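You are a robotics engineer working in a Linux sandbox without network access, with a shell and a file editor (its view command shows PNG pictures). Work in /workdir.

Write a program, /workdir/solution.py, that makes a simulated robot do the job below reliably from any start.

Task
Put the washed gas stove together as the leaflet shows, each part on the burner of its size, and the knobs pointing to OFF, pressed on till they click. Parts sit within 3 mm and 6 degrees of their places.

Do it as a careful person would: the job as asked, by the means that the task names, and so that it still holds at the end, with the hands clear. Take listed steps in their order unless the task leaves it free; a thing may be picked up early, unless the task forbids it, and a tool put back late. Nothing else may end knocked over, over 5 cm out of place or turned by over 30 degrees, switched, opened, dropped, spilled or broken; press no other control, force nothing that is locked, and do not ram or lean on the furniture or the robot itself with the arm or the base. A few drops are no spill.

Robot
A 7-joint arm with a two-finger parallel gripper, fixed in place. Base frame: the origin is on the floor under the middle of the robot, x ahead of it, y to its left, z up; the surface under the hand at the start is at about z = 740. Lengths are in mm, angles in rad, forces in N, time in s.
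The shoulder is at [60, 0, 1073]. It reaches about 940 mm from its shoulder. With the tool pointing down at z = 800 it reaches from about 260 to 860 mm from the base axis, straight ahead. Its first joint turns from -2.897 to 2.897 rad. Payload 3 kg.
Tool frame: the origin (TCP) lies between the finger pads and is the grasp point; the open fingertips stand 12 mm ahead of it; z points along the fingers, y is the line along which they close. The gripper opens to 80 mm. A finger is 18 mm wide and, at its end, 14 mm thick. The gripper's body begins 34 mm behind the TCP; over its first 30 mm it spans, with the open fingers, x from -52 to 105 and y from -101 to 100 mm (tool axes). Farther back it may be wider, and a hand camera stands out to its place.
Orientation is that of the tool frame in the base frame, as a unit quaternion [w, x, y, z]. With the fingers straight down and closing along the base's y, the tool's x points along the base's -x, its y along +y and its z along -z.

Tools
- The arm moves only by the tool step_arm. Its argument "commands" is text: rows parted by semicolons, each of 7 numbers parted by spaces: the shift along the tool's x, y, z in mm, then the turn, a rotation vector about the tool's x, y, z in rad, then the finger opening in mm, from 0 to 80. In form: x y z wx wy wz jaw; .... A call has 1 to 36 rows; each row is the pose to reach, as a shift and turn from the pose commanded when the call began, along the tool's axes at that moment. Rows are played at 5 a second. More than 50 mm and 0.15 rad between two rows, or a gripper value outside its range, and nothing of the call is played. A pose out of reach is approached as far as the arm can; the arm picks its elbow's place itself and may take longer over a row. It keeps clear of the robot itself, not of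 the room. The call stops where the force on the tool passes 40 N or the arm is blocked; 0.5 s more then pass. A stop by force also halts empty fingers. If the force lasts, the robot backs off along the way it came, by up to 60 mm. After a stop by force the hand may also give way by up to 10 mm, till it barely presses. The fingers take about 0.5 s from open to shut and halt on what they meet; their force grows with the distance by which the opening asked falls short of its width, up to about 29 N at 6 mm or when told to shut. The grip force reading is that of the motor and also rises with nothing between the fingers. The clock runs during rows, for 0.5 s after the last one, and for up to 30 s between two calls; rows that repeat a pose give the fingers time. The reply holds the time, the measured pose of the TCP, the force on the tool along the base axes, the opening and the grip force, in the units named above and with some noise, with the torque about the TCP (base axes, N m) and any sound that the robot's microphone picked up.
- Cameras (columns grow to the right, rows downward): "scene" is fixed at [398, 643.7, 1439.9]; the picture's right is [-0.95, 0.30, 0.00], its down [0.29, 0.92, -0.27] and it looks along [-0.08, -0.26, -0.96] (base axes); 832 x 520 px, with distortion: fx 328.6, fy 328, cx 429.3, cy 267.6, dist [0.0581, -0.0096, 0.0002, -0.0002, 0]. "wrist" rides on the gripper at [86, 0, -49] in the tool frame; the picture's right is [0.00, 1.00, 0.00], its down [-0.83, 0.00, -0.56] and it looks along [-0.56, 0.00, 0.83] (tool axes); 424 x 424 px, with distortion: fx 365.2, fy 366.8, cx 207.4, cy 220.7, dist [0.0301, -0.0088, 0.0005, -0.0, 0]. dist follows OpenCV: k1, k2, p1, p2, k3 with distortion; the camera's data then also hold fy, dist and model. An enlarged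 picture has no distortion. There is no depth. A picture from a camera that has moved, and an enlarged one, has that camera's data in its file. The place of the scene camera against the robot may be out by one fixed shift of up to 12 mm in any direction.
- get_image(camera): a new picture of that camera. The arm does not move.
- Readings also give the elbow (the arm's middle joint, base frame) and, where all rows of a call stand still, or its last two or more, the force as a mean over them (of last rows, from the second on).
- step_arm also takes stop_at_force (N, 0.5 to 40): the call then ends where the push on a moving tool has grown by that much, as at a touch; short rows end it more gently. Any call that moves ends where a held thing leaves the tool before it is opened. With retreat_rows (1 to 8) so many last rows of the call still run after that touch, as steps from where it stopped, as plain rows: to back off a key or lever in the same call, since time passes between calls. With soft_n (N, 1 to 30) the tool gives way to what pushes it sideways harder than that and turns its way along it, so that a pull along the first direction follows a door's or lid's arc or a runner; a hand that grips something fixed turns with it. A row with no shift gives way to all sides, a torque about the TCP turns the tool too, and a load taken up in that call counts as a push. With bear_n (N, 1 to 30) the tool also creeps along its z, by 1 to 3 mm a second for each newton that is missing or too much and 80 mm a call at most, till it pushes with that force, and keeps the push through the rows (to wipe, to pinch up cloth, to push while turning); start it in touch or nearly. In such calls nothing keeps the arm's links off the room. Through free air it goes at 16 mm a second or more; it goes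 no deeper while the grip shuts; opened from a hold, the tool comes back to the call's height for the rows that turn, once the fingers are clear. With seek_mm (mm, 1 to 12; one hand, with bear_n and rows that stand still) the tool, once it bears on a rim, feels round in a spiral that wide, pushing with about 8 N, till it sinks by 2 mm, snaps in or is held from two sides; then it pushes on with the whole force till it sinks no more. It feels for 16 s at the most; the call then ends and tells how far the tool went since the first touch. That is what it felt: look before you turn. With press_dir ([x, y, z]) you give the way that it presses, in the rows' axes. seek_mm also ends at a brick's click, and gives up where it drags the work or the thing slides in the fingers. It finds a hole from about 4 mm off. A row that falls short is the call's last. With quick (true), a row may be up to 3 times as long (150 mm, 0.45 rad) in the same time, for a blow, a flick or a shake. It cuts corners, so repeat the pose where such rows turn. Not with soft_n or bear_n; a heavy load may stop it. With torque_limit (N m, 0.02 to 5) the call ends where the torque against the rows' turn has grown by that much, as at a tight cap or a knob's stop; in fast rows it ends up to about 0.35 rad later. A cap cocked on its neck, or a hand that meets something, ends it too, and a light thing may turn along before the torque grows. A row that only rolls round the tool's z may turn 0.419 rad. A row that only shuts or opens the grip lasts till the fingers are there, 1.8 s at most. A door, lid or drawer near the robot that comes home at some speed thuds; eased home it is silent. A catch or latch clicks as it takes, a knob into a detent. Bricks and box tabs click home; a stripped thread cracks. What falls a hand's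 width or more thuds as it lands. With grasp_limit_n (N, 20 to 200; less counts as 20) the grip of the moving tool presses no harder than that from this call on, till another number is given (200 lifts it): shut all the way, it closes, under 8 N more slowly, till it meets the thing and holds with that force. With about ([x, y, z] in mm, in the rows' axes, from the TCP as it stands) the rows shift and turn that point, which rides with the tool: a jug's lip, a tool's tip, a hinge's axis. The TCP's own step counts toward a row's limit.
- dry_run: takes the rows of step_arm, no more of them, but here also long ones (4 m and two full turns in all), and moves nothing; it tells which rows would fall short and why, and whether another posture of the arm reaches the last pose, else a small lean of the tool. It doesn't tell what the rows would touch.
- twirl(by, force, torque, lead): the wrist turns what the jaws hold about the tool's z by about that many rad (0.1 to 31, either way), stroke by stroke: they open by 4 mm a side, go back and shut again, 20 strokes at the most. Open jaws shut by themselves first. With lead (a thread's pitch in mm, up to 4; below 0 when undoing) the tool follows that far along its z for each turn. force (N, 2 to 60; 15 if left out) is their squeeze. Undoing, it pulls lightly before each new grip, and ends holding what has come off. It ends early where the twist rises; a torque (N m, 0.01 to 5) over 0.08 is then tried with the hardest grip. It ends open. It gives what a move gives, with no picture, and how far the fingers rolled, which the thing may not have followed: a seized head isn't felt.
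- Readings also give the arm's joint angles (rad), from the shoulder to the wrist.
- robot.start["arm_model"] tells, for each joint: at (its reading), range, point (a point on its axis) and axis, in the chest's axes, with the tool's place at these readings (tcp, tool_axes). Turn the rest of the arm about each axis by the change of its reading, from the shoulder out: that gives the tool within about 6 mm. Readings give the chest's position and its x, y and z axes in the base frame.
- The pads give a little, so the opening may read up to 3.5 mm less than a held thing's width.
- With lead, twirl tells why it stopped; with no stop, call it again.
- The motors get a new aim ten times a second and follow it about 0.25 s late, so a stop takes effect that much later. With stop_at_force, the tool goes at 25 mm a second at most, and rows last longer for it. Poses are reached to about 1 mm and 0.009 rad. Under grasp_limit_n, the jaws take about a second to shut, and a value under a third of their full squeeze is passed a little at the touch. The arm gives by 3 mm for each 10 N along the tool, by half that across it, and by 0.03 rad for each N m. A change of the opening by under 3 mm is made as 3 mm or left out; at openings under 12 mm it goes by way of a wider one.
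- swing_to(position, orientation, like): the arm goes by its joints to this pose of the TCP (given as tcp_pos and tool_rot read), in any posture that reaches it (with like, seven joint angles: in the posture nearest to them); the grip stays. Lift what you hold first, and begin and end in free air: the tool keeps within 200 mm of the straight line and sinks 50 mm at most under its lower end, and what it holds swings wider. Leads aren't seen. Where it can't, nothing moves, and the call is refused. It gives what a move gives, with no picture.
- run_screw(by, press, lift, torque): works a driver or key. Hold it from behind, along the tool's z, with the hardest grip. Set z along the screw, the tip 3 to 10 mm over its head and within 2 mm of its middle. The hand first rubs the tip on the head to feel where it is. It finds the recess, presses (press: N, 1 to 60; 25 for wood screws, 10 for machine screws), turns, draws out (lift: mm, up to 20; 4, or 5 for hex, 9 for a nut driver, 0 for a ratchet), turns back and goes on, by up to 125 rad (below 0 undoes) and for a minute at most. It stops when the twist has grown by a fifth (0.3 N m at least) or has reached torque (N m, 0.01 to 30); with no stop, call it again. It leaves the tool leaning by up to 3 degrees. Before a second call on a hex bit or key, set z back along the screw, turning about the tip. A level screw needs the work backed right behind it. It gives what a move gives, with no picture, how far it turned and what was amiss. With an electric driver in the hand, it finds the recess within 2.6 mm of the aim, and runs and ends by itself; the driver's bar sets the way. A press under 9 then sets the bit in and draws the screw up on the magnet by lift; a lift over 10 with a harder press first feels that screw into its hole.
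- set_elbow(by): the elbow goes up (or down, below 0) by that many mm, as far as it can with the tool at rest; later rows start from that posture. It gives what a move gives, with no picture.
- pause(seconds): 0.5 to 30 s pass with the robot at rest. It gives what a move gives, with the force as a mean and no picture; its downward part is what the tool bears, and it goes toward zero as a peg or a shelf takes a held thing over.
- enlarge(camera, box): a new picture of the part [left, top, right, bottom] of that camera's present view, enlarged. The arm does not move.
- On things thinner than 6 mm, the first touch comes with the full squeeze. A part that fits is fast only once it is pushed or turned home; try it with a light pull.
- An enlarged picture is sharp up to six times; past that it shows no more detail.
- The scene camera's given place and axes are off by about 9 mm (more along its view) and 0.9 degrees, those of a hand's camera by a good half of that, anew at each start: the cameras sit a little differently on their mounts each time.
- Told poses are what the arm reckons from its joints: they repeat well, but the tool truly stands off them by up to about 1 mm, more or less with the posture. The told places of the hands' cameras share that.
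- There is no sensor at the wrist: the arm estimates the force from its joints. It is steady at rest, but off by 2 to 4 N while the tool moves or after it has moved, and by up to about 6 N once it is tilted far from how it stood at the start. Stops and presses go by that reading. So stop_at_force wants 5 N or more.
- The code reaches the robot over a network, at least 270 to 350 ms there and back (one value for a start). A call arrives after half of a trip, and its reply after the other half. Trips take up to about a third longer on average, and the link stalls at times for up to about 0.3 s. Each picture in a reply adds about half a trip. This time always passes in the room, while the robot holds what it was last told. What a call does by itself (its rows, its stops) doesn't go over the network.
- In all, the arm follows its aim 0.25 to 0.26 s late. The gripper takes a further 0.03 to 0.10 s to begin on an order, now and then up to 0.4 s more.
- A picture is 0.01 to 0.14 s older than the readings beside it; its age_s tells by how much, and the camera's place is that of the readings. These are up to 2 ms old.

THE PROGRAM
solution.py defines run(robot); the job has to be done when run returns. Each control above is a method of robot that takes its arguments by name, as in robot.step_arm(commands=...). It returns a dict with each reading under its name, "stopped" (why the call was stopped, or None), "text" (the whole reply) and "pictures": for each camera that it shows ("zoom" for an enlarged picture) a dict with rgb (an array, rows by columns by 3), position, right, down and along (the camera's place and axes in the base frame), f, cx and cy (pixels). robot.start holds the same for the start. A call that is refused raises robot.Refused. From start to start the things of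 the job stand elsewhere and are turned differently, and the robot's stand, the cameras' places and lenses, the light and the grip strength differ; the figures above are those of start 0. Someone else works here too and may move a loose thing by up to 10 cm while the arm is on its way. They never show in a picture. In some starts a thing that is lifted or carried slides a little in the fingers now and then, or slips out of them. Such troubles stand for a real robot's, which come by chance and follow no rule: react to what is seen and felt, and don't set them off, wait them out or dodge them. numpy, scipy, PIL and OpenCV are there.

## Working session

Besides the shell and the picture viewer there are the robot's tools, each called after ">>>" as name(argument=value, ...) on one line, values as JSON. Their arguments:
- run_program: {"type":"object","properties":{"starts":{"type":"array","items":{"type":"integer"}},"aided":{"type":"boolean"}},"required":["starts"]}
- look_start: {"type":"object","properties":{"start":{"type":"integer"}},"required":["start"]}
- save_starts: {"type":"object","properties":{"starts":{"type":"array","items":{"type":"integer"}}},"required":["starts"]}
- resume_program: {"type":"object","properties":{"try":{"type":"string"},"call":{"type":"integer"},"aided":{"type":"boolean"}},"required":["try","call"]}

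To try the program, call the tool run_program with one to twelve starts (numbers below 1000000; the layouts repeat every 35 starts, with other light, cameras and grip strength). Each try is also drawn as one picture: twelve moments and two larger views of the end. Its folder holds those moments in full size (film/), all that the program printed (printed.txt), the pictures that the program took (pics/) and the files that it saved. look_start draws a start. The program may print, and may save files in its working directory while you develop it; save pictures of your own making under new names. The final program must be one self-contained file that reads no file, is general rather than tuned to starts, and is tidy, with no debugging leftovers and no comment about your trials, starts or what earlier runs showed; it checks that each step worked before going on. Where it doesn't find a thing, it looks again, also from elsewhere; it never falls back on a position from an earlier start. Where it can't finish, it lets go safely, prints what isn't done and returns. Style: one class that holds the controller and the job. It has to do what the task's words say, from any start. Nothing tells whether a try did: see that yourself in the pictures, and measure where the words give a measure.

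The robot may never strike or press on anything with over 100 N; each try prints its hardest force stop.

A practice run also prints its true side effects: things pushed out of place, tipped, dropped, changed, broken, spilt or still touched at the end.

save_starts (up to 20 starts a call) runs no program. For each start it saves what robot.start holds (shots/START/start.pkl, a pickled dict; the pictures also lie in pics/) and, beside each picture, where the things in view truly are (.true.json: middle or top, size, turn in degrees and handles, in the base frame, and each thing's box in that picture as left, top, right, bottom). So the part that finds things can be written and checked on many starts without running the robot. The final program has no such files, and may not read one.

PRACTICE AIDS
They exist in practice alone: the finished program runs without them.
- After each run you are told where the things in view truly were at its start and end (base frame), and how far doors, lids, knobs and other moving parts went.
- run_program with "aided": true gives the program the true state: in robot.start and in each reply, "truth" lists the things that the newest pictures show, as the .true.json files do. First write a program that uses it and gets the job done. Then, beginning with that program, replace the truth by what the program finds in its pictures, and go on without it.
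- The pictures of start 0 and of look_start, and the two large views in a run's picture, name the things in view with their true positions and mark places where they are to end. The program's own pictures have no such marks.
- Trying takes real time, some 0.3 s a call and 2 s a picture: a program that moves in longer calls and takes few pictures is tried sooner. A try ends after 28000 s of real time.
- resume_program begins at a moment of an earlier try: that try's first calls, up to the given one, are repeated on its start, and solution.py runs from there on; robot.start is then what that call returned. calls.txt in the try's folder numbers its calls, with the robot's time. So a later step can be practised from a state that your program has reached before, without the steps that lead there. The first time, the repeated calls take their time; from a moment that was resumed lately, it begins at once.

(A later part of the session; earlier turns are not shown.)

>>> run_program(starts=[180,181,182,183,184,185,186,187,188,189,190,191])

```text
start 180: the program ran to its end; ended at 859 s after 329 calls; force stops 0; side effects: none; picture: runs/049_start180/film.png
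truly, at the start (base frame, mm): gas stove middle [417.0, 318.0, 782.0], turned -45.0 degrees; large drip dish middle [832.0, -32.0, 754.0], turned 43.0 degrees; large burner crown middle [230.0, 696.0, 758.0], turned -47.0 degrees; large burner cap middle [732.0, 46.0, 755.0], turned -45.0 degrees; pan support middle [-16.0, 642.0, 775.0], turned -47.0 degrees; small drip dish middle [730.0, -129.0, 754.0], turned -45.0 degrees; small burner crown middle [34.0, 524.0, 758.0], turned -47.0 degrees; small burner cap middle [721.0, 156.0, 755.0], turned -45.0 degrees; pan support middle [160.0, 581.0, 775.0], turned -32.0 degrees; medium drip dish middle [612.0, -18.0, 754.0], turned -45.0 degrees; medium burner crown middle [54.0, 441.0, 755.0], turned -68.0 degrees; medium burner cap middle [658.0, 106.0, 755.0], turned -45.0 degrees; pan support middle [191.0, 829.0, 775.0], turned -134.0 degrees; stove knob middle [276.0, 647.0, 761.0], turned -153.0 degrees; stove knob middle [853.0, 139.0, 761.0], turned -5.0 degrees; stove knob middle [759.0, 197.0, 761.0], turned 45.0 degrees
truly, at the end (base frame, mm): gas stove middle [417.0, 318.0, 782.0], turned -45.0 degrees; large drip dish middle [316.0, 456.0, 812.0], turned 8.0 degrees; large burner crown middle [316.0, 456.0, 826.0], turned -152.0 degrees; large burner cap middle [317.0, 456.0, 837.0], turned -60.0 degrees; pan support middle [434.0, 337.0, 833.0], turned 46.0 degrees; small drip dish middle [435.0, 338.0, 812.0], turned -126.0 degrees; small burner crown middle [435.0, 336.0, 826.0], turned -107.0 degrees; small burner cap middle [435.0, 336.0, 837.0], turned -90.0 degrees; pan support middle [556.0, 217.0, 833.0], turned -135.0 degrees; medium drip dish middle [556.0, 217.0, 812.0], turned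 -64.0 degrees; medium burner crown middle [556.0, 217.0, 826.0], turned -116.0 degrees; medium burner cap middle [556.0, 217.0, 837.0], turned -45.0 degrees; pan support middle [316.0, 457.0, 833.0], turned -45.0 degrees; stove knob middle [344.0, 245.0, 823.0], turned -45.0 degrees; stove knob middle [223.0, 365.0, 823.0], turned -45.0 degrees; stove knob middle [464.0, 124.0, 823.0], turned -45.0 degrees
The stove is put together.

start 181: the program ran to its end; ended at 939 s after 348 calls; force stops 0; side effects: none; picture: runs/049_start181/film.png
truly, at the start (base frame, mm): gas stove middle [453.0, 283.0, 782.0], turned -45.0 degrees; large drip dish middle [875.0, -54.0, 754.0], turned -45.0 degrees; large burner crown middle [258.0, 654.0, 758.0], turned -45.0 degrees; large burner cap middle [767.0, 11.0, 755.0], turned -45.0 degrees; pan support middle [14.0, 594.0, 775.0], turned -45.0 degrees; small drip dish middle [765.0, -164.0, 754.0], turned -45.0 degrees; small burner crown middle [67.0, 477.0, 758.0], turned -45.0 degrees; small burner cap middle [757.0, 120.0, 755.0], turned -45.0 degrees; pan support middle [191.0, 537.0, 775.0], turned -30.0 degrees; medium drip dish middle [610.0, -76.0, 754.0], turned -157.0 degrees; medium burner crown middle [129.0, 419.0, 758.0], turned -45.0 degrees; medium burner cap middle [693.0, 71.0, 755.0], turned -45.0 degrees; pan support middle [134.0, 714.0, 775.0], turned -15.0 degrees; stove knob middle [344.0, 606.0, 761.0], turned -136.0 degrees; stove knob middle [934.0, 53.0, 761.0], turned 100.0 degrees; stove knob middle [817.0, 220.0, 758.0], turned 56.0 degrees
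truly, at the end (base frame, mm): gas stove middle [453.0, 283.0, 782.0], turned -45.0 degrees; large drip dish middle [350.0, 421.0, 812.0], turned -130.0 degrees; large burner crown middle [351.0, 421.0, 826.0], turned -45.0 degrees; large burner cap middle [350.0, 421.0, 837.0], turned 15.0 degrees; pan support middle [471.0, 302.0, 833.0], turned -134.0 degrees; small drip dish middle [471.0, 301.0, 812.0], turned 45.0 degrees; small burner crown middle [470.0, 302.0, 826.0], turned -120.0 degrees; small burner cap middle [470.0, 302.0, 837.0], turned -90.0 degrees; pan support middle [592.0, 182.0, 833.0], turned -135.0 degrees; medium drip dish middle [591.0, 182.0, 812.0], turned 170.0 degrees; medium burner crown middle [591.0, 180.0, 826.0], turned 150.0 degrees; medium burner cap middle [591.0, 181.0, 837.0], turned -90.0 degrees; pan support middle [350.0, 422.0, 833.0], turned 46.0 degrees; stove knob middle [259.0, 330.0, 823.0], turned -45.0 degrees; stove knob middle [499.0, 89.0, 823.0], turned -45.0 degrees; stove knob middle [379.0, 209.0, 823.0], turned -45.0 degrees
The stove is put together.

start 182: the program ran to its end; ended at 956 s after 360 calls; force stops 0; side effects: none; picture: runs/049_start182/film.png
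truly, at the start (base frame, mm): gas stove middle [470.0, -70.0, 782.0], turned -90.0 degrees; large drip dish middle [530.0, -607.0, 754.0], turned -90.0 degrees; large burner crown middle [595.0, 330.0, 758.0], turned -90.0 degrees; large burner cap middle [500.0, -485.0, 755.0], turned -90.0 degrees; pan support middle [380.0, 460.0, 775.0], turned -90.0 degrees; small drip dish middle [348.0, -612.0, 754.0], turned -124.0 degrees; small burner crown middle [335.0, 340.0, 758.0], turned -90.0 degrees; small burner cap middle [570.0, -400.0, 755.0], turned -90.0 degrees; pan support middle [465.0, 295.0, 775.0], turned -75.0 degrees; medium drip dish middle [370.0, -445.0, 754.0], turned -90.0 degrees; medium burner crown middle [337.0, 255.0, 758.0], turned -90.0 degrees; medium burner cap middle [490.0, -390.0, 755.0], turned -90.0 degrees; pan support middle [550.0, 460.0, 775.0], turned -60.0 degrees; stove knob middle [615.0, 234.0, 761.0], turned 161.0 degrees; stove knob middle [678.0, -503.0, 759.0], turned 142.0 degrees; stove knob middle [653.0, -370.0, 761.0], turned 32.0 degrees
truly, at the end (base frame, mm): gas stove middle [470.0, -70.0, 782.0], turned -90.0 degrees; large drip dish middle [497.0, 99.0, 812.0], turned 37.0 degrees; large burner crown middle [496.0, 99.0, 826.0], turned -76.0 degrees; large burner cap middle [496.0, 99.0, 837.0], turned 1.0 degrees; pan support middle [495.0, -70.0, 833.0], turned -180.0 degrees; small drip dish middle [497.0, -70.0, 812.0], turned 138.0 degrees; small burner crown middle [496.0, -70.0, 826.0], turned 163.0 degrees; small burner cap middle [496.0, -70.0, 837.0], turned -75.0 degrees; pan support middle [496.0, -240.0, 833.0], turned -90.0 degrees; medium drip dish middle [497.0, -240.0, 812.0],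 turned -111.0 degrees; medium burner crown middle [496.0, -241.0, 826.0], turned 175.0 degrees; medium burner cap middle [496.0, -241.0, 837.0], turned -90.0 degrees; pan support middle [495.0, 100.0, 833.0], turned 0.0 degrees; stove knob middle [366.0, -70.0, 823.0], turned -91.0 degrees; stove knob middle [366.0, -240.0, 823.0], turned -90.0 degrees; stove knob middle [366.0, 100.0, 823.0], turned -90.0 degrees
The stove is put together.

start 183: the program ran to its end; ended at 977 s after 370 calls; force stops 0; side effects: none; picture: runs/049_start183/film.png
truly, at the start (base frame, mm): gas stove middle [411.0, 305.0, 782.0], turned -45.0 degrees; large drip dish middle [839.0, -19.0, 754.0], turned -45.0 degrees; large burner crown middle [223.0, 689.0, 758.0], turned -45.0 degrees; large burner cap middle [732.0, 46.0, 755.0], turned -45.0 degrees; pan support middle [-21.0, 629.0, 775.0], turned -45.0 degrees; small drip dish middle [730.0, -129.0, 754.0], turned -45.0 degrees; small burner crown middle [32.0, 513.0, 758.0], turned -45.0 degrees; small burner cap middle [708.0, 162.0, 755.0], turned 122.0 degrees; pan support middle [156.0, 573.0, 775.0], turned -30.0 degrees; medium drip dish middle [600.0, -6.0, 754.0], turned -150.0 degrees; medium burner crown middle [93.0, 454.0, 758.0], turned -45.0 degrees; medium burner cap middle [658.0, 106.0, 755.0], turned -45.0 degrees; pan support middle [99.0, 750.0, 775.0], turned -15.0 degrees; stove knob middle [279.0, 626.0, 761.0], turned -45.0 degrees; stove knob middle [841.0, 197.0, 758.0], turned 49.0 degrees; stove knob middle [773.0, 136.0, 761.0], turned 169.0 degrees
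truly, at the end (base frame, mm): gas stove middle [411.0, 305.0, 782.0], turned -45.0 degrees; large drip dish middle [310.0, 442.0, 812.0], turned -144.0 degrees; large burner crown middle [309.0, 443.0, 826.0], turned -90.0 degrees; large burner cap middle [308.0, 443.0, 837.0], turned 15.0 degrees; pan support middle [430.0, 323.0, 833.0], turned -134.0 degrees; small drip dish middle [430.0, 324.0, 812.0], turned -126.0 degrees; small burner crown middle [430.0, 323.0, 826.0], turned -135.0 degrees; small burner cap middle [430.0, 324.0, 837.0], turned 78.0 degrees; pan support middle [551.0, 203.0, 833.0], turned -134.0 degrees; medium drip dish middle [551.0, 203.0, 812.0], turned -131.0 degrees; medium burner crown middle [551.0, 204.0, 826.0], turned -141.0 degrees; medium burner cap middle [550.0, 204.0, 837.0], turned -75.0 degrees; pan support middle [309.0, 442.0, 833.0], turned 46.0 degrees; stove knob middle [217.0, 350.0, 823.0], turned -45.0 degrees; stove knob middle [338.0, 231.0, 823.0], turned -44.0 degrees; stove knob middle [459.0, 112.0, 823.0], turned -44.0 degrees
The stove is put together.

start 184: the program ran to its end; ended at 856 s after 326 calls; force stops 0; side effects: none; picture: runs/049_start184/film.png
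truly, at the start (base frame, mm): gas stove middle [488.0, 78.0, 782.0], turned -90.0 degrees; large drip dish middle [530.0, -457.0, 754.0], turned -90.0 degrees; large burner crown middle [597.0, 474.0, 758.0], turned -92.0 degrees; large burner cap middle [488.0, -340.0, 755.0], turned 77.0 degrees; pan support middle [387.0, 612.0, 775.0], turned -92.0 degrees; small drip dish middle [375.0, -457.0, 754.0], turned -90.0 degrees; small burner crown middle [318.0, 478.0, 758.0], turned -108.0 degrees; small burner cap middle [570.0, -250.0, 755.0], turned -90.0 degrees; pan support middle [466.0, 444.0, 775.0], turned -77.0 degrees; medium drip dish middle [370.0, -295.0, 754.0], turned -90.0 degrees; medium burner crown middle [325.0, 409.0, 758.0], turned -93.0 degrees; medium burner cap middle [490.0, -240.0, 755.0], turned -90.0 degrees; pan support middle [557.0, 606.0, 775.0], turned -62.0 degrees; stove knob middle [589.0, 390.0, 761.0], turned -92.0 degrees; stove knob middle [666.0, -220.0, 761.0], turned 164.0 degrees; stove knob middle [659.0, -405.0, 761.0], turned 168.0 degrees
truly, at the end (base frame, mm): gas stove middle [488.0, 78.0, 782.0], turned -90.0 degrees; large drip dish middle [516.0, 248.0, 812.0], turned -91.0 degrees; large burner crown middle [515.0, 248.0, 826.0], turned -93.0 degrees; large burner cap middle [515.0, 248.0, 837.0], turned 167.0 degrees; pan support middle [514.0, -92.0, 833.0], turned 0.0 degrees; small drip dish middle [515.0, 78.0, 812.0], turned -162.0 degrees; small burner crown middle [515.0, 78.0, 826.0], turned 176.0 degrees; small burner cap middle [515.0, 77.0, 837.0], turned -91.0 degrees; pan support middle [514.0, 77.0, 833.0], turned -91.0 degrees; medium drip dish middle [514.0, -92.0, 812.0], turned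 -129.0 degrees; medium burner crown middle [513.0, -93.0, 826.0], turned 131.0 degrees; medium burner cap middle [514.0, -92.0, 837.0], turned -90.0 degrees; pan support middle [515.0, 247.0, 833.0], turned 0.0 degrees; stove knob middle [385.0, 248.0, 823.0], turned -90.0 degrees; stove knob middle [383.0, -92.0, 823.0], turned -90.0 degrees; stove knob middle [384.0, 78.0, 823.0], turned -90.0 degrees
The stove is put together.

start 185: the program ran to its end; ended at 873 s after 334 calls; force stops 0; side effects: none; picture: runs/049_start185/film.png
truly, at the start (base frame, mm): gas stove middle [401.0, 370.0, 782.0], turned -45.0 degrees; large drip dish middle [839.0, 52.0, 754.0], turned -45.0 degrees; large burner crown middle [223.0, 760.0, 758.0], turned -45.0 degrees; large burner cap middle [732.0, 117.0, 755.0], turned -45.0 degrees; pan support middle [-21.0, 700.0, 775.0], turned -45.0 degrees; small drip dish middle [730.0, -58.0, 754.0], turned -45.0 degrees; small burner crown middle [2.0, 549.0, 754.0], turned -99.0 degrees; small burner cap middle [742.0, 209.0, 755.0], turned 54.0 degrees; pan support middle [155.0, 643.0, 775.0], turned -30.0 degrees; medium drip dish middle [612.0, 53.0, 754.0], turned -45.0 degrees; medium burner crown middle [93.0, 525.0, 758.0], turned -45.0 degrees; medium burner cap middle [658.0, 177.0, 755.0], turned -45.0 degrees; pan support middle [99.0, 820.0, 775.0], turned -15.0 degrees; stove knob middle [279.0, 697.0, 761.0], turned -45.0 degrees; stove knob middle [874.0, 207.0, 761.0], turned 13.0 degrees; stove knob middle [753.0, 352.0, 753.0], turned 68.0 degrees
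truly, at the end (base frame, mm): gas stove middle [401.0, 371.0, 782.0], turned -45.0 degrees; large drip dish middle [301.0, 510.0, 812.0], turned -36.0 degrees; large burner crown middle [300.0, 510.0, 826.0], turned -103.0 degrees; large burner cap middle [299.0, 510.0, 837.0], turned -75.0 degrees; pan support middle [420.0, 390.0, 833.0], turned -135.0 degrees; small drip dish middle [420.0, 389.0, 812.0], turned -120.0 degrees; small burner crown middle [420.0, 389.0, 826.0], turned -131.0 degrees; small burner cap middle [420.0, 389.0, 837.0], turned 114.0 degrees; pan support middle [538.0, 267.0, 833.0], turned -136.0 degrees; medium drip dish middle [539.0, 268.0, 812.0], turned -56.0 degrees; medium burner crown middle [539.0, 267.0, 826.0], turned -97.0 degrees; medium burner cap middle [539.0, 267.0, 837.0], turned -45.0 degrees; pan support middle [301.0, 509.0, 833.0], turned 45.0 degrees; stove knob middle [327.0, 297.0, 823.0], turned -46.0 degrees; stove knob middle [446.0, 176.0, 823.0], turned -45.0 degrees; stove knob middle [208.0, 419.0, 823.0], turned -45.0 degrees
The stove is put together.

start 186: the program ran to its end; ended at 1141 s after 396 calls; force stops 0; side effects: none; picture: runs/049_start186/film.png
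truly, at the start (base frame, mm): gas stove middle [417.0, 318.0, 782.0], turned -45.0 degrees; large drip dish middle [864.0, 1.0, 754.0], turned -31.0 degrees; large burner crown middle [223.0, 689.0, 758.0], turned -45.0 degrees; large burner cap middle [732.0, 46.0, 755.0], turned -45.0 degrees; pan support middle [-21.0, 629.0, 775.0], turned -45.0 degrees; small drip dish middle [692.0, -142.0, 754.0], turned 140.0 degrees; small burner crown middle [32.0, 513.0, 758.0], turned -45.0 degrees; small burner cap middle [721.0, 156.0, 755.0], turned -45.0 degrees; pan support middle [156.0, 573.0, 775.0], turned -30.0 degrees; medium drip dish middle [612.0, -18.0, 754.0], turned -45.0 degrees; medium burner crown middle [93.0, 454.0, 758.0], turned -45.0 degrees; medium burner cap middle [658.0, 106.0, 755.0], turned -45.0 degrees; pan support middle [99.0, 750.0, 775.0], turned -15.0 degrees; stove knob middle [289.0, 639.0, 761.0], turned 177.0 degrees; stove knob middle [904.0, 126.0, 759.0], turned 120.0 degrees; stove knob middle [839.0, 191.0, 759.0], turned -20.0 degrees
truly, at the end (base frame, mm): gas stove middle [417.0, 318.0, 782.0], turned -45.0 degrees; large drip dish middle [315.0, 457.0, 812.0], turned -108.0 degrees; large burner cap middle [315.0, 457.0, 837.0], turned -78.0 degrees; pan support middle [315.0, 457.0, 833.0], turned -135.0 degrees; small drip dish middle [435.0, 338.0, 812.0], turned 54.0 degrees; small burner cap middle [435.0, 337.0, 837.0], turned -75.0 degrees; pan support middle [556.0, 215.0, 833.0], turned -135.0 degrees; medium drip dish middle [556.0, 216.0, 812.0], turned -57.0 degrees; medium burner crown middle [556.0, 216.0, 826.0], turned -120.0 degrees; medium burner cap middle [556.0, 216.0, 837.0], turned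 -64.0 degrees; pan support middle [436.0, 336.0, 833.0], turned 45.0 degrees; stove knob middle [223.0, 365.0, 823.0], turned -45.0 degrees; stove knob middle [955.0, 159.0, 758.0], turned 152.0 degrees; stove knob middle [344.0, 245.0, 823.0], turned -45.0 degrees; drip dish board middle [742.0, 14.0, 744.0], turned -45.0 degrees
Stopped: the knob could not be seated
Not done: knob

start 187: the program ran to its end; ended at 863 s after 330 calls; force stops 0; side effects: none; picture: runs/049_start187/film.png
truly, at the start (base frame, mm): gas stove middle [417.0, 389.0, 782.0], turned -45.0 degrees; large drip dish middle [839.0, 52.0, 754.0], turned -45.0 degrees; large burner crown middle [223.0, 760.0, 758.0], turned -45.0 degrees; large burner cap middle [732.0, 117.0, 755.0], turned -45.0 degrees; pan support middle [-21.0, 700.0, 775.0], turned -45.0 degrees; small drip dish middle [730.0, -58.0, 754.0], turned -45.0 degrees; small burner crown middle [19.0, 555.0, 758.0], turned -165.0 degrees; small burner cap middle [721.0, 226.0, 755.0], turned -45.0 degrees; pan support middle [156.0, 643.0, 775.0], turned -30.0 degrees; medium drip dish middle [612.0, 53.0, 754.0], turned -45.0 degrees; medium burner crown middle [93.0, 525.0, 758.0], turned -45.0 degrees; medium burner cap middle [658.0, 177.0, 755.0], turned -45.0 degrees; pan support middle [99.0, 820.0, 775.0], turned -15.0 degrees; stove knob middle [314.0, 714.0, 761.0], turned -86.0 degrees; stove knob middle [880.0, 144.0, 761.0], turned -141.0 degrees; stove knob middle [824.0, 192.0, 761.0], turned -162.0 degrees
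truly, at the end (base frame, mm): gas stove middle [417.0, 389.0, 782.0], turned -45.0 degrees; large drip dish middle [315.0, 527.0, 812.0], turned -159.0 degrees; large burner crown middle [315.0, 528.0, 826.0], turned -104.0 degrees; large burner cap middle [314.0, 528.0, 837.0], turned -45.0 degrees; pan support middle [436.0, 408.0, 833.0], turned -135.0 degrees; small drip dish middle [436.0, 408.0, 812.0], turned -135.0 degrees; small burner crown middle [436.0, 408.0, 826.0], turned 165.0 degrees; small burner cap middle [436.0, 408.0, 837.0], turned -90.0 degrees; pan support middle [556.0, 287.0, 833.0], turned -135.0 degrees; medium drip dish middle [556.0, 288.0, 812.0], turned -97.0 degrees; medium burner crown middle [557.0, 287.0, 826.0], turned -151.0 degrees; medium burner cap middle [556.0, 288.0, 837.0], turned -90.0 degrees; pan support middle [315.0, 528.0, 833.0], turned 46.0 degrees; stove knob middle [223.0, 436.0, 823.0], turned -45.0 degrees; stove knob middle [464.0, 195.0, 823.0], turned -45.0 degrees; stove knob middle [344.0, 315.0, 823.0], turned -45.0 degrees
The stove is put together.

start 188: the program ran to its end; ended at 841 s after 326 calls; force stops 0; side effects: none; picture: runs/049_start188/film.png
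truly, at the start (base frame, mm): gas stove middle [470.0, -170.0, 782.0], turned -90.0 degrees; large drip dish middle [530.0, -707.0, 754.0], turned -90.0 degrees; large burner crown middle [595.0, 230.0, 758.0], turned -90.0 degrees; large burner cap middle [500.0, -585.0, 755.0], turned -90.0 degrees; pan support middle [380.0, 360.0, 775.0], turned -90.0 degrees; small drip dish middle [375.0, -707.0, 754.0], turned -90.0 degrees; small burner crown middle [313.0, 239.0, 758.0], turned -15.0 degrees; small burner cap middle [570.0, -473.0, 755.0], turned 2.0 degrees; pan support middle [465.0, 195.0, 775.0], turned -75.0 degrees; medium drip dish middle [345.0, -540.0, 754.0], turned -93.0 degrees; medium burner crown middle [337.0, 155.0, 758.0], turned -90.0 degrees; medium burner cap middle [476.0, -477.0, 755.0], turned -170.0 degrees; pan support middle [550.0, 360.0, 775.0], turned -60.0 degrees; stove knob middle [590.0, 145.0, 761.0], turned -90.0 degrees; stove knob middle [678.0, -593.0, 759.0], turned -106.0 degrees; stove knob middle [600.0, -547.0, 761.0], turned -69.0 degrees
truly, at the end (base frame, mm): gas stove middle [470.0, -170.0, 782.0], turned -90.0 degrees; large drip dish middle [496.0, -1.0, 812.0], turned -174.0 degrees; large burner crown middle [495.0, 0.0, 826.0], turned -75.0 degrees; large burner cap middle [496.0, 0.0, 837.0], turned 179.0 degrees; pan support middle [497.0, -170.0, 833.0], turned -180.0 degrees; small drip dish middle [497.0, -171.0, 812.0], turned 171.0 degrees; small burner crown middle [496.0, -171.0, 826.0], turned -30.0 degrees; small burner cap middle [496.0, -170.0, 837.0], turned 2.0 degrees; pan support middle [496.0, -341.0, 833.0], turned 180.0 degrees; medium drip dish middle [497.0, -340.0, 812.0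], turned -150.0 degrees; medium burner crown middle [496.0, -340.0, 826.0], turned -180.0 degrees; medium burner cap middle [496.0, -340.0, 837.0], turned 145.0 degrees; pan support middle [496.0, 0.0, 833.0], turned -90.0 degrees; stove knob middle [366.0, -170.0, 823.0], turned -90.0 degrees; stove knob middle [366.0, -340.0, 823.0], turned -90.0 degrees; stove knob middle [366.0, 0.0, 823.0], turned -90.0 degrees
The stove is put together.

start 189: the program ran to its end; ended at 879 s after 323 calls; force stops 0; side effects: none; picture: runs/049_start189/film.png
truly, at the start (base frame, mm): gas stove middle [470.0, 80.0, 782.0], turned -90.0 degrees; large drip dish middle [530.0, -457.0, 754.0], turned -90.0 degrees; large burner crown middle [595.0, 480.0, 758.0], turned -90.0 degrees; large burner cap middle [500.0, -335.0, 755.0], turned -90.0 degrees; pan support middle [380.0, 610.0, 775.0], turned -90.0 degrees; small drip dish middle [375.0, -457.0, 754.0], turned -90.0 degrees; small burner crown middle [315.0, 493.0, 758.0], turned -39.0 degrees; small burner cap middle [570.0, -250.0, 755.0], turned -90.0 degrees; pan support middle [465.0, 445.0, 775.0], turned -75.0 degrees; medium drip dish middle [369.0, -311.0, 754.0], turned -1.0 degrees; medium burner crown middle [337.0, 405.0, 758.0], turned -90.0 degrees; medium burner cap middle [490.0, -240.0, 755.0], turned -90.0 degrees; pan support middle [550.0, 610.0, 775.0], turned -60.0 degrees; stove knob middle [590.0, 395.0, 761.0], turned -90.0 degrees; stove knob middle [684.0, -372.0, 758.0], turned -16.0 degrees; stove knob middle [682.0, -268.0, 758.0], turned 144.0 degrees
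truly, at the end (base frame, mm): gas stove middle [470.0, 80.0, 782.0], turned -90.0 degrees; large drip dish middle [496.0, 250.0, 812.0], turned -6.0 degrees; large burner crown middle [496.0, 250.0, 826.0], turned -76.0 degrees; large burner cap middle [496.0, 250.0, 837.0], turned 0.0 degrees; pan support middle [495.0, 80.0, 833.0], turned 0.0 degrees; small drip dish middle [496.0, 80.0, 812.0], turned -163.0 degrees; small burner crown middle [497.0, 80.0, 826.0], turned -101.0 degrees; small burner cap middle [497.0, 80.0, 837.0], turned -90.0 degrees; pan support middle [496.0, 250.0, 833.0], turned -90.0 degrees; medium drip dish middle [497.0, -90.0, 812.0], turned -57.0 degrees; medium burner crown middle [496.0, -90.0, 826.0], turned -180.0 degrees; medium burner cap middle [496.0, -91.0, 837.0], turned -90.0 degrees; pan support middle [496.0, -90.0, 833.0], turned 90.0 degrees; stove knob middle [366.0, 250.0, 823.0], turned -89.0 degrees; stove knob middle [366.0, -90.0, 823.0], turned -90.0 degrees; stove knob middle [366.0, 80.0, 823.0], turned -90.0 degrees
The stove is put together.

start 190: the program ran to its end; ended at 931 s after 350 calls; force stops 0; side effects: none; picture: runs/049_start190/film.png
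truly, at the start (base frame, mm): gas stove middle [470.0, 80.0, 782.0], turned -90.0 degrees; large drip dish middle [530.0, -457.0, 754.0], turned -90.0 degrees; large burner crown middle [595.0, 474.0, 758.0], turned -92.0 degrees; large burner cap middle [500.0, -335.0, 755.0], turned -90.0 degrees; pan support middle [384.0, 611.0, 775.0], turned -92.0 degrees; small drip dish middle [375.0, -457.0, 754.0], turned -90.0 degrees; small burner crown middle [336.0, 492.0, 758.0], turned -92.0 degrees; small burner cap middle [570.0, -250.0, 755.0], turned -90.0 degrees; pan support middle [464.0, 443.0, 775.0], turned -77.0 degrees; medium drip dish middle [344.0, -304.0, 754.0], turned -81.0 degrees; medium burner crown middle [335.0, 407.0, 758.0], turned -92.0 degrees; medium burner cap middle [490.0, -240.0, 755.0], turned -90.0 degrees; pan support middle [554.0, 606.0, 775.0], turned -62.0 degrees; stove knob middle [623.0, 411.0, 761.0], turned -94.0 degrees; stove knob middle [682.0, -224.0, 758.0], turned -90.0 degrees; stove knob middle [719.0, -443.0, 753.0], turned 144.0 degrees
truly, at the end (base frame, mm): gas stove middle [470.0, 80.0, 782.0], turned -90.0 degrees; large drip dish middle [496.0, 251.0, 812.0], turned -118.0 degrees; large burner crown middle [497.0, 250.0, 826.0], turned -77.0 degrees; large burner cap middle [496.0, 249.0, 837.0], turned 0.0 degrees; pan support middle [496.0, 250.0, 833.0], turned 180.0 degrees; small drip dish middle [496.0, 80.0, 812.0], turned -162.0 degrees; small burner crown middle [496.0, 80.0, 826.0], turned -122.0 degrees; small burner cap middle [496.0, 80.0, 837.0], turned -135.0 degrees; pan support middle [496.0, -91.0, 833.0], turned -90.0 degrees; medium drip dish middle [496.0, -91.0, 812.0],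 turned -112.0 degrees; medium burner crown middle [496.0, -91.0, 826.0], turned 133.0 degrees; medium burner cap middle [496.0, -90.0, 837.0], turned -90.0 degrees; pan support middle [496.0, 79.0, 833.0], turned 0.0 degrees; stove knob middle [366.0, 250.0, 823.0], turned -90.0 degrees; stove knob middle [366.0, 80.0, 823.0], turned -90.0 degrees; stove knob middle [366.0, -90.0, 823.0], turned -91.0 degrees
The stove is put together.

start 191: the program ran to its end; ended at 818 s after 311 calls; force stops 0; side effects: none; picture: runs/049_start191/film.png
truly, at the start (base frame, mm): gas stove middle [452.0, 283.0, 782.0], turned -45.0 degrees; large drip dish middle [875.0, -54.0, 754.0], turned -45.0 degrees; large burner crown middle [258.0, 654.0, 758.0], turned -45.0 degrees; large burner cap middle [767.0, 11.0, 755.0], turned -45.0 degrees; pan support middle [14.0, 594.0, 775.0], turned -45.0 degrees; small drip dish middle [765.0, -164.0, 754.0], turned -45.0 degrees; small burner crown middle [67.0, 477.0, 758.0], turned -45.0 degrees; small burner cap middle [757.0, 120.0, 755.0], turned -45.0 degrees; pan support middle [191.0, 537.0, 775.0], turned -30.0 degrees; medium drip dish middle [623.0, -85.0, 754.0], turned 140.0 degrees; medium burner crown middle [105.0, 391.0, 758.0], turned 15.0 degrees; medium burner cap middle [682.0, 58.0, 755.0], turned 46.0 degrees; pan support middle [134.0, 714.0, 775.0], turned -15.0 degrees; stove knob middle [352.0, 607.0, 761.0], turned 166.0 degrees; stove knob middle [824.0, 161.0, 761.0], turned 57.0 degrees; stove knob middle [817.0, 74.0, 761.0], turned -60.0 degrees
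truly, at the end (base frame, mm): gas stove middle [453.0, 283.0, 782.0], turned -45.0 degrees; large drip dish middle [352.0, 420.0, 812.0], turned -159.0 degrees; large burner crown middle [350.0, 422.0, 826.0], turned -90.0 degrees; large burner cap middle [350.0, 422.0, 837.0], turned -75.0 degrees; pan support middle [471.0, 301.0, 833.0], turned -135.0 degrees; small drip dish middle [471.0, 302.0, 812.0], turned -131.0 degrees; small burner crown middle [471.0, 302.0, 826.0], turned -150.0 degrees; small burner cap middle [471.0, 302.0, 837.0], turned -90.0 degrees; pan support middle [592.0, 181.0, 833.0], turned -135.0 degrees; medium drip dish middle [592.0, 182.0, 812.0], turned 102.0 degrees; medium burner crown middle [592.0, 181.0, 826.0], turned -91.0 degrees; medium burner cap middle [591.0, 181.0, 837.0], turned 16.0 degrees; pan support middle [351.0, 421.0, 833.0], turned 45.0 degrees; stove knob middle [499.0, 89.0, 823.0], turned -45.0 degrees; stove knob middle [259.0, 330.0, 823.0], turned -45.0 degrees; stove knob middle [379.0, 209.0, 823.0], turned -45.0 degrees
The stove is put together.
```

```bash
cd /workdir && md5sum solution.py && ls runs/049_start186 && cat runs/049_start186/printed.txt && wc -l runs/049_start186/calls.txt && ls runs/049_start186/pics | tail -90 | grep png | tr '\n' ' ' && sed -n 1,5p runs/049_start186/calls.txt | cut -c1-250
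```

```text
93e4d12516914e0d02761b03c004a268  solution.py
calls.txt
film
film.png
pics
printed.txt
solution.py
Stopped: the knob could not be seated
Not done: knob
396 runs/049_start186/calls.txt
343_wrist.png 345_wrist.png 356_wrist.png 358_wrist.png 360_wrist.png 363_wrist.png 365_wrist.png 367_wrist.png 369_wrist.png 371_wrist.png 373_wrist.png 376_wrist.png 378_wrist.png 380_wrist.png 382_wrist.png 384_wrist.png 386_wrist.png 389_wrist.png 391_wrist.png 393_wrist.png 395_wrist.png 397_wrist.png 399_wrist.png 401_wrist.png 404_wrist.png 406_wrist.png 408_wrist.png 410_wrist.png 412_wrist.png 414_wrist.png 416_wrist.png 418_wrist.png 421_wrist.png 423_wrist.png 425_wrist.png 427_wrist.png 429_wrist.png 431_wrist.png 433_wrist.png 435_wrist.png 438_wrist.png 440_wrist.png 442_wrist.png 444_wrist.png 446_wrist.png 1 2.7 s step_arm
2 3.0 s get_image
3 5.8 s step_arm
4 6.1 s get_image
5 9.7 s step_arm
```

View /workdir/runs/049_start186/film.png

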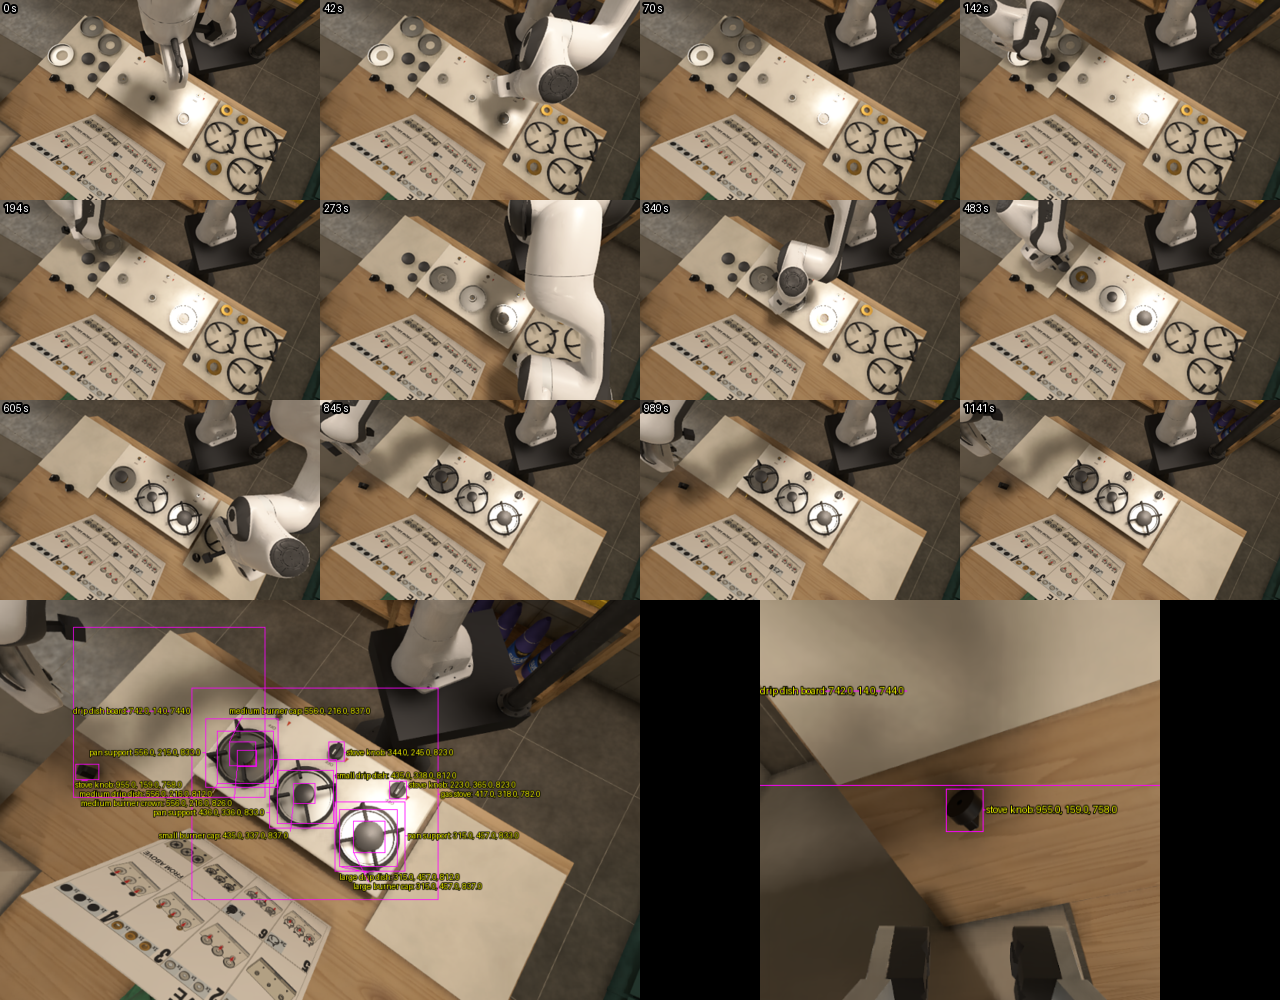

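```bash
cd /workdir && sed -n 255,330p runs/049_start186/calls.txt | tr '\n' ';' ; echo; ls runs/049_start186/pics | grep png | sed -n 95,140p | tr '\n' ' '; ls src; wc -l src/*
```

```text
255 693.7 s step_arm;256 694.0 s get_image;257 696.5 s step_arm;258 696.8 s get_image;259 703.2 s step_arm;260 705.2 s step_arm;261 708.7 s step_arm;262 709.0 s get_image;263 717.1 s step_arm;264 717.4 s get_image;265 719.8 s step_arm;266 724.6 s step_arm;267 726.3 s step_arm;268 727.9 s step_arm;269 729.5 s step_arm;270 731.1 s step_arm;271 732.8 s step_arm;272 734.6 s step_arm;273 736.2 s step_arm;274 739.7 s step_arm;275 740.0 s get_image;276 748.9 s step_arm;277 750.4 s step_arm;278 750.7 s get_image;279 753.5 s step_arm;280 753.8 s get_image;281 760.4 s step_arm;282 762.8 s step_arm;283 766.3 s step_arm;284 766.6 s get_image;285 773.0 s step_arm;286 773.3 s get_image;287 775.8 s step_arm;288 778.2 s step_arm;289 779.9 s step_arm;290 783.3 s step_arm;291 787.1 s step_arm;292 787.4 s get_image;293 789.9 s step_arm;294 790.2 s get_image;295 796.6 s step_arm;296 798.8 s step_arm;297 802.2 s step_arm;298 802.5 s get_image;299 807.8 s step_arm;300 808.2 s get_image;301 810.6 s step_arm;302 815.6 s step_arm;303 817.3 s step_arm;304 818.9 s step_arm;305 820.5 s step_arm;306 822.1 s step_arm;307 823.8 s step_arm;308 825.6 s step_arm;309 827.6 s step_arm;310 831.1 s step_arm;311 831.4 s get_image;312 837.9 s step_arm;313 838.2 s get_image;314 844.2 s step_arm;315 844.5 s get_image;316 854.0 s step_arm;317 854.4 s get_image;318 860.0 s step_arm;319 860.3 s get_image;320 869.0 s step_arm;321 869.4 s get_image;322 875.4 s step_arm;323 875.7 s get_image;324 882.6 s step_arm;325 882.9 s get_image;326 888.9 s step_arm;327 889.1 s get_image;328 894.2 s step_arm;329 894.5 s get_image;330 903.0 s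 step_arm;
300_wrist.png 304_wrist.png 307_wrist.png 318_wrist.png 321_wrist.png 323_wrist.png 328_wrist.png 330_wrist.png 336_wrist.png 338_wrist.png 343_wrist.png 345_wrist.png 356_wrist.png 358_wrist.png 360_wrist.png 363_wrist.png 365_wrist.png 367_wrist.png 369_wrist.png 371_wrist.png 373_wrist.png 376_wrist.png 378_wrist.png 380_wrist.png 382_wrist.png 384_wrist.png 386_wrist.png 389_wrist.png 391_wrist.png 393_wrist.png 395_wrist.png 397_wrist.png 399_wrist.png 401_wrist.png 404_wrist.png 406_wrist.png 408_wrist.png 410_wrist.png 412_wrist.png 414_wrist.png 416_wrist.png 418_wrist.png 421_wrist.png 423_wrist.png 425_wrist.png 427_wrist.png c_find.py
c_job.py
c_motion.py
c_shapes.py
c_stove.py
c_tmp.py
debug.py
exp1.py
exp2.py
exp3.py
exp4.py
exp5.py
exp6.py
head.py
   332 src/c_find.py
   463 src/c_job.py
   246 src/c_motion.py
   187 src/c_shapes.py
   182 src/c_stove.py
    14 src/c_tmp.py
   112 src/debug.py
    36 src/exp1.py
    32 src/exp2.py
    26 src/exp3.py
    25 src/exp4.py
    12 src/exp5.py
    26 src/exp6.py
    99 src/head.py
  1792 total
```

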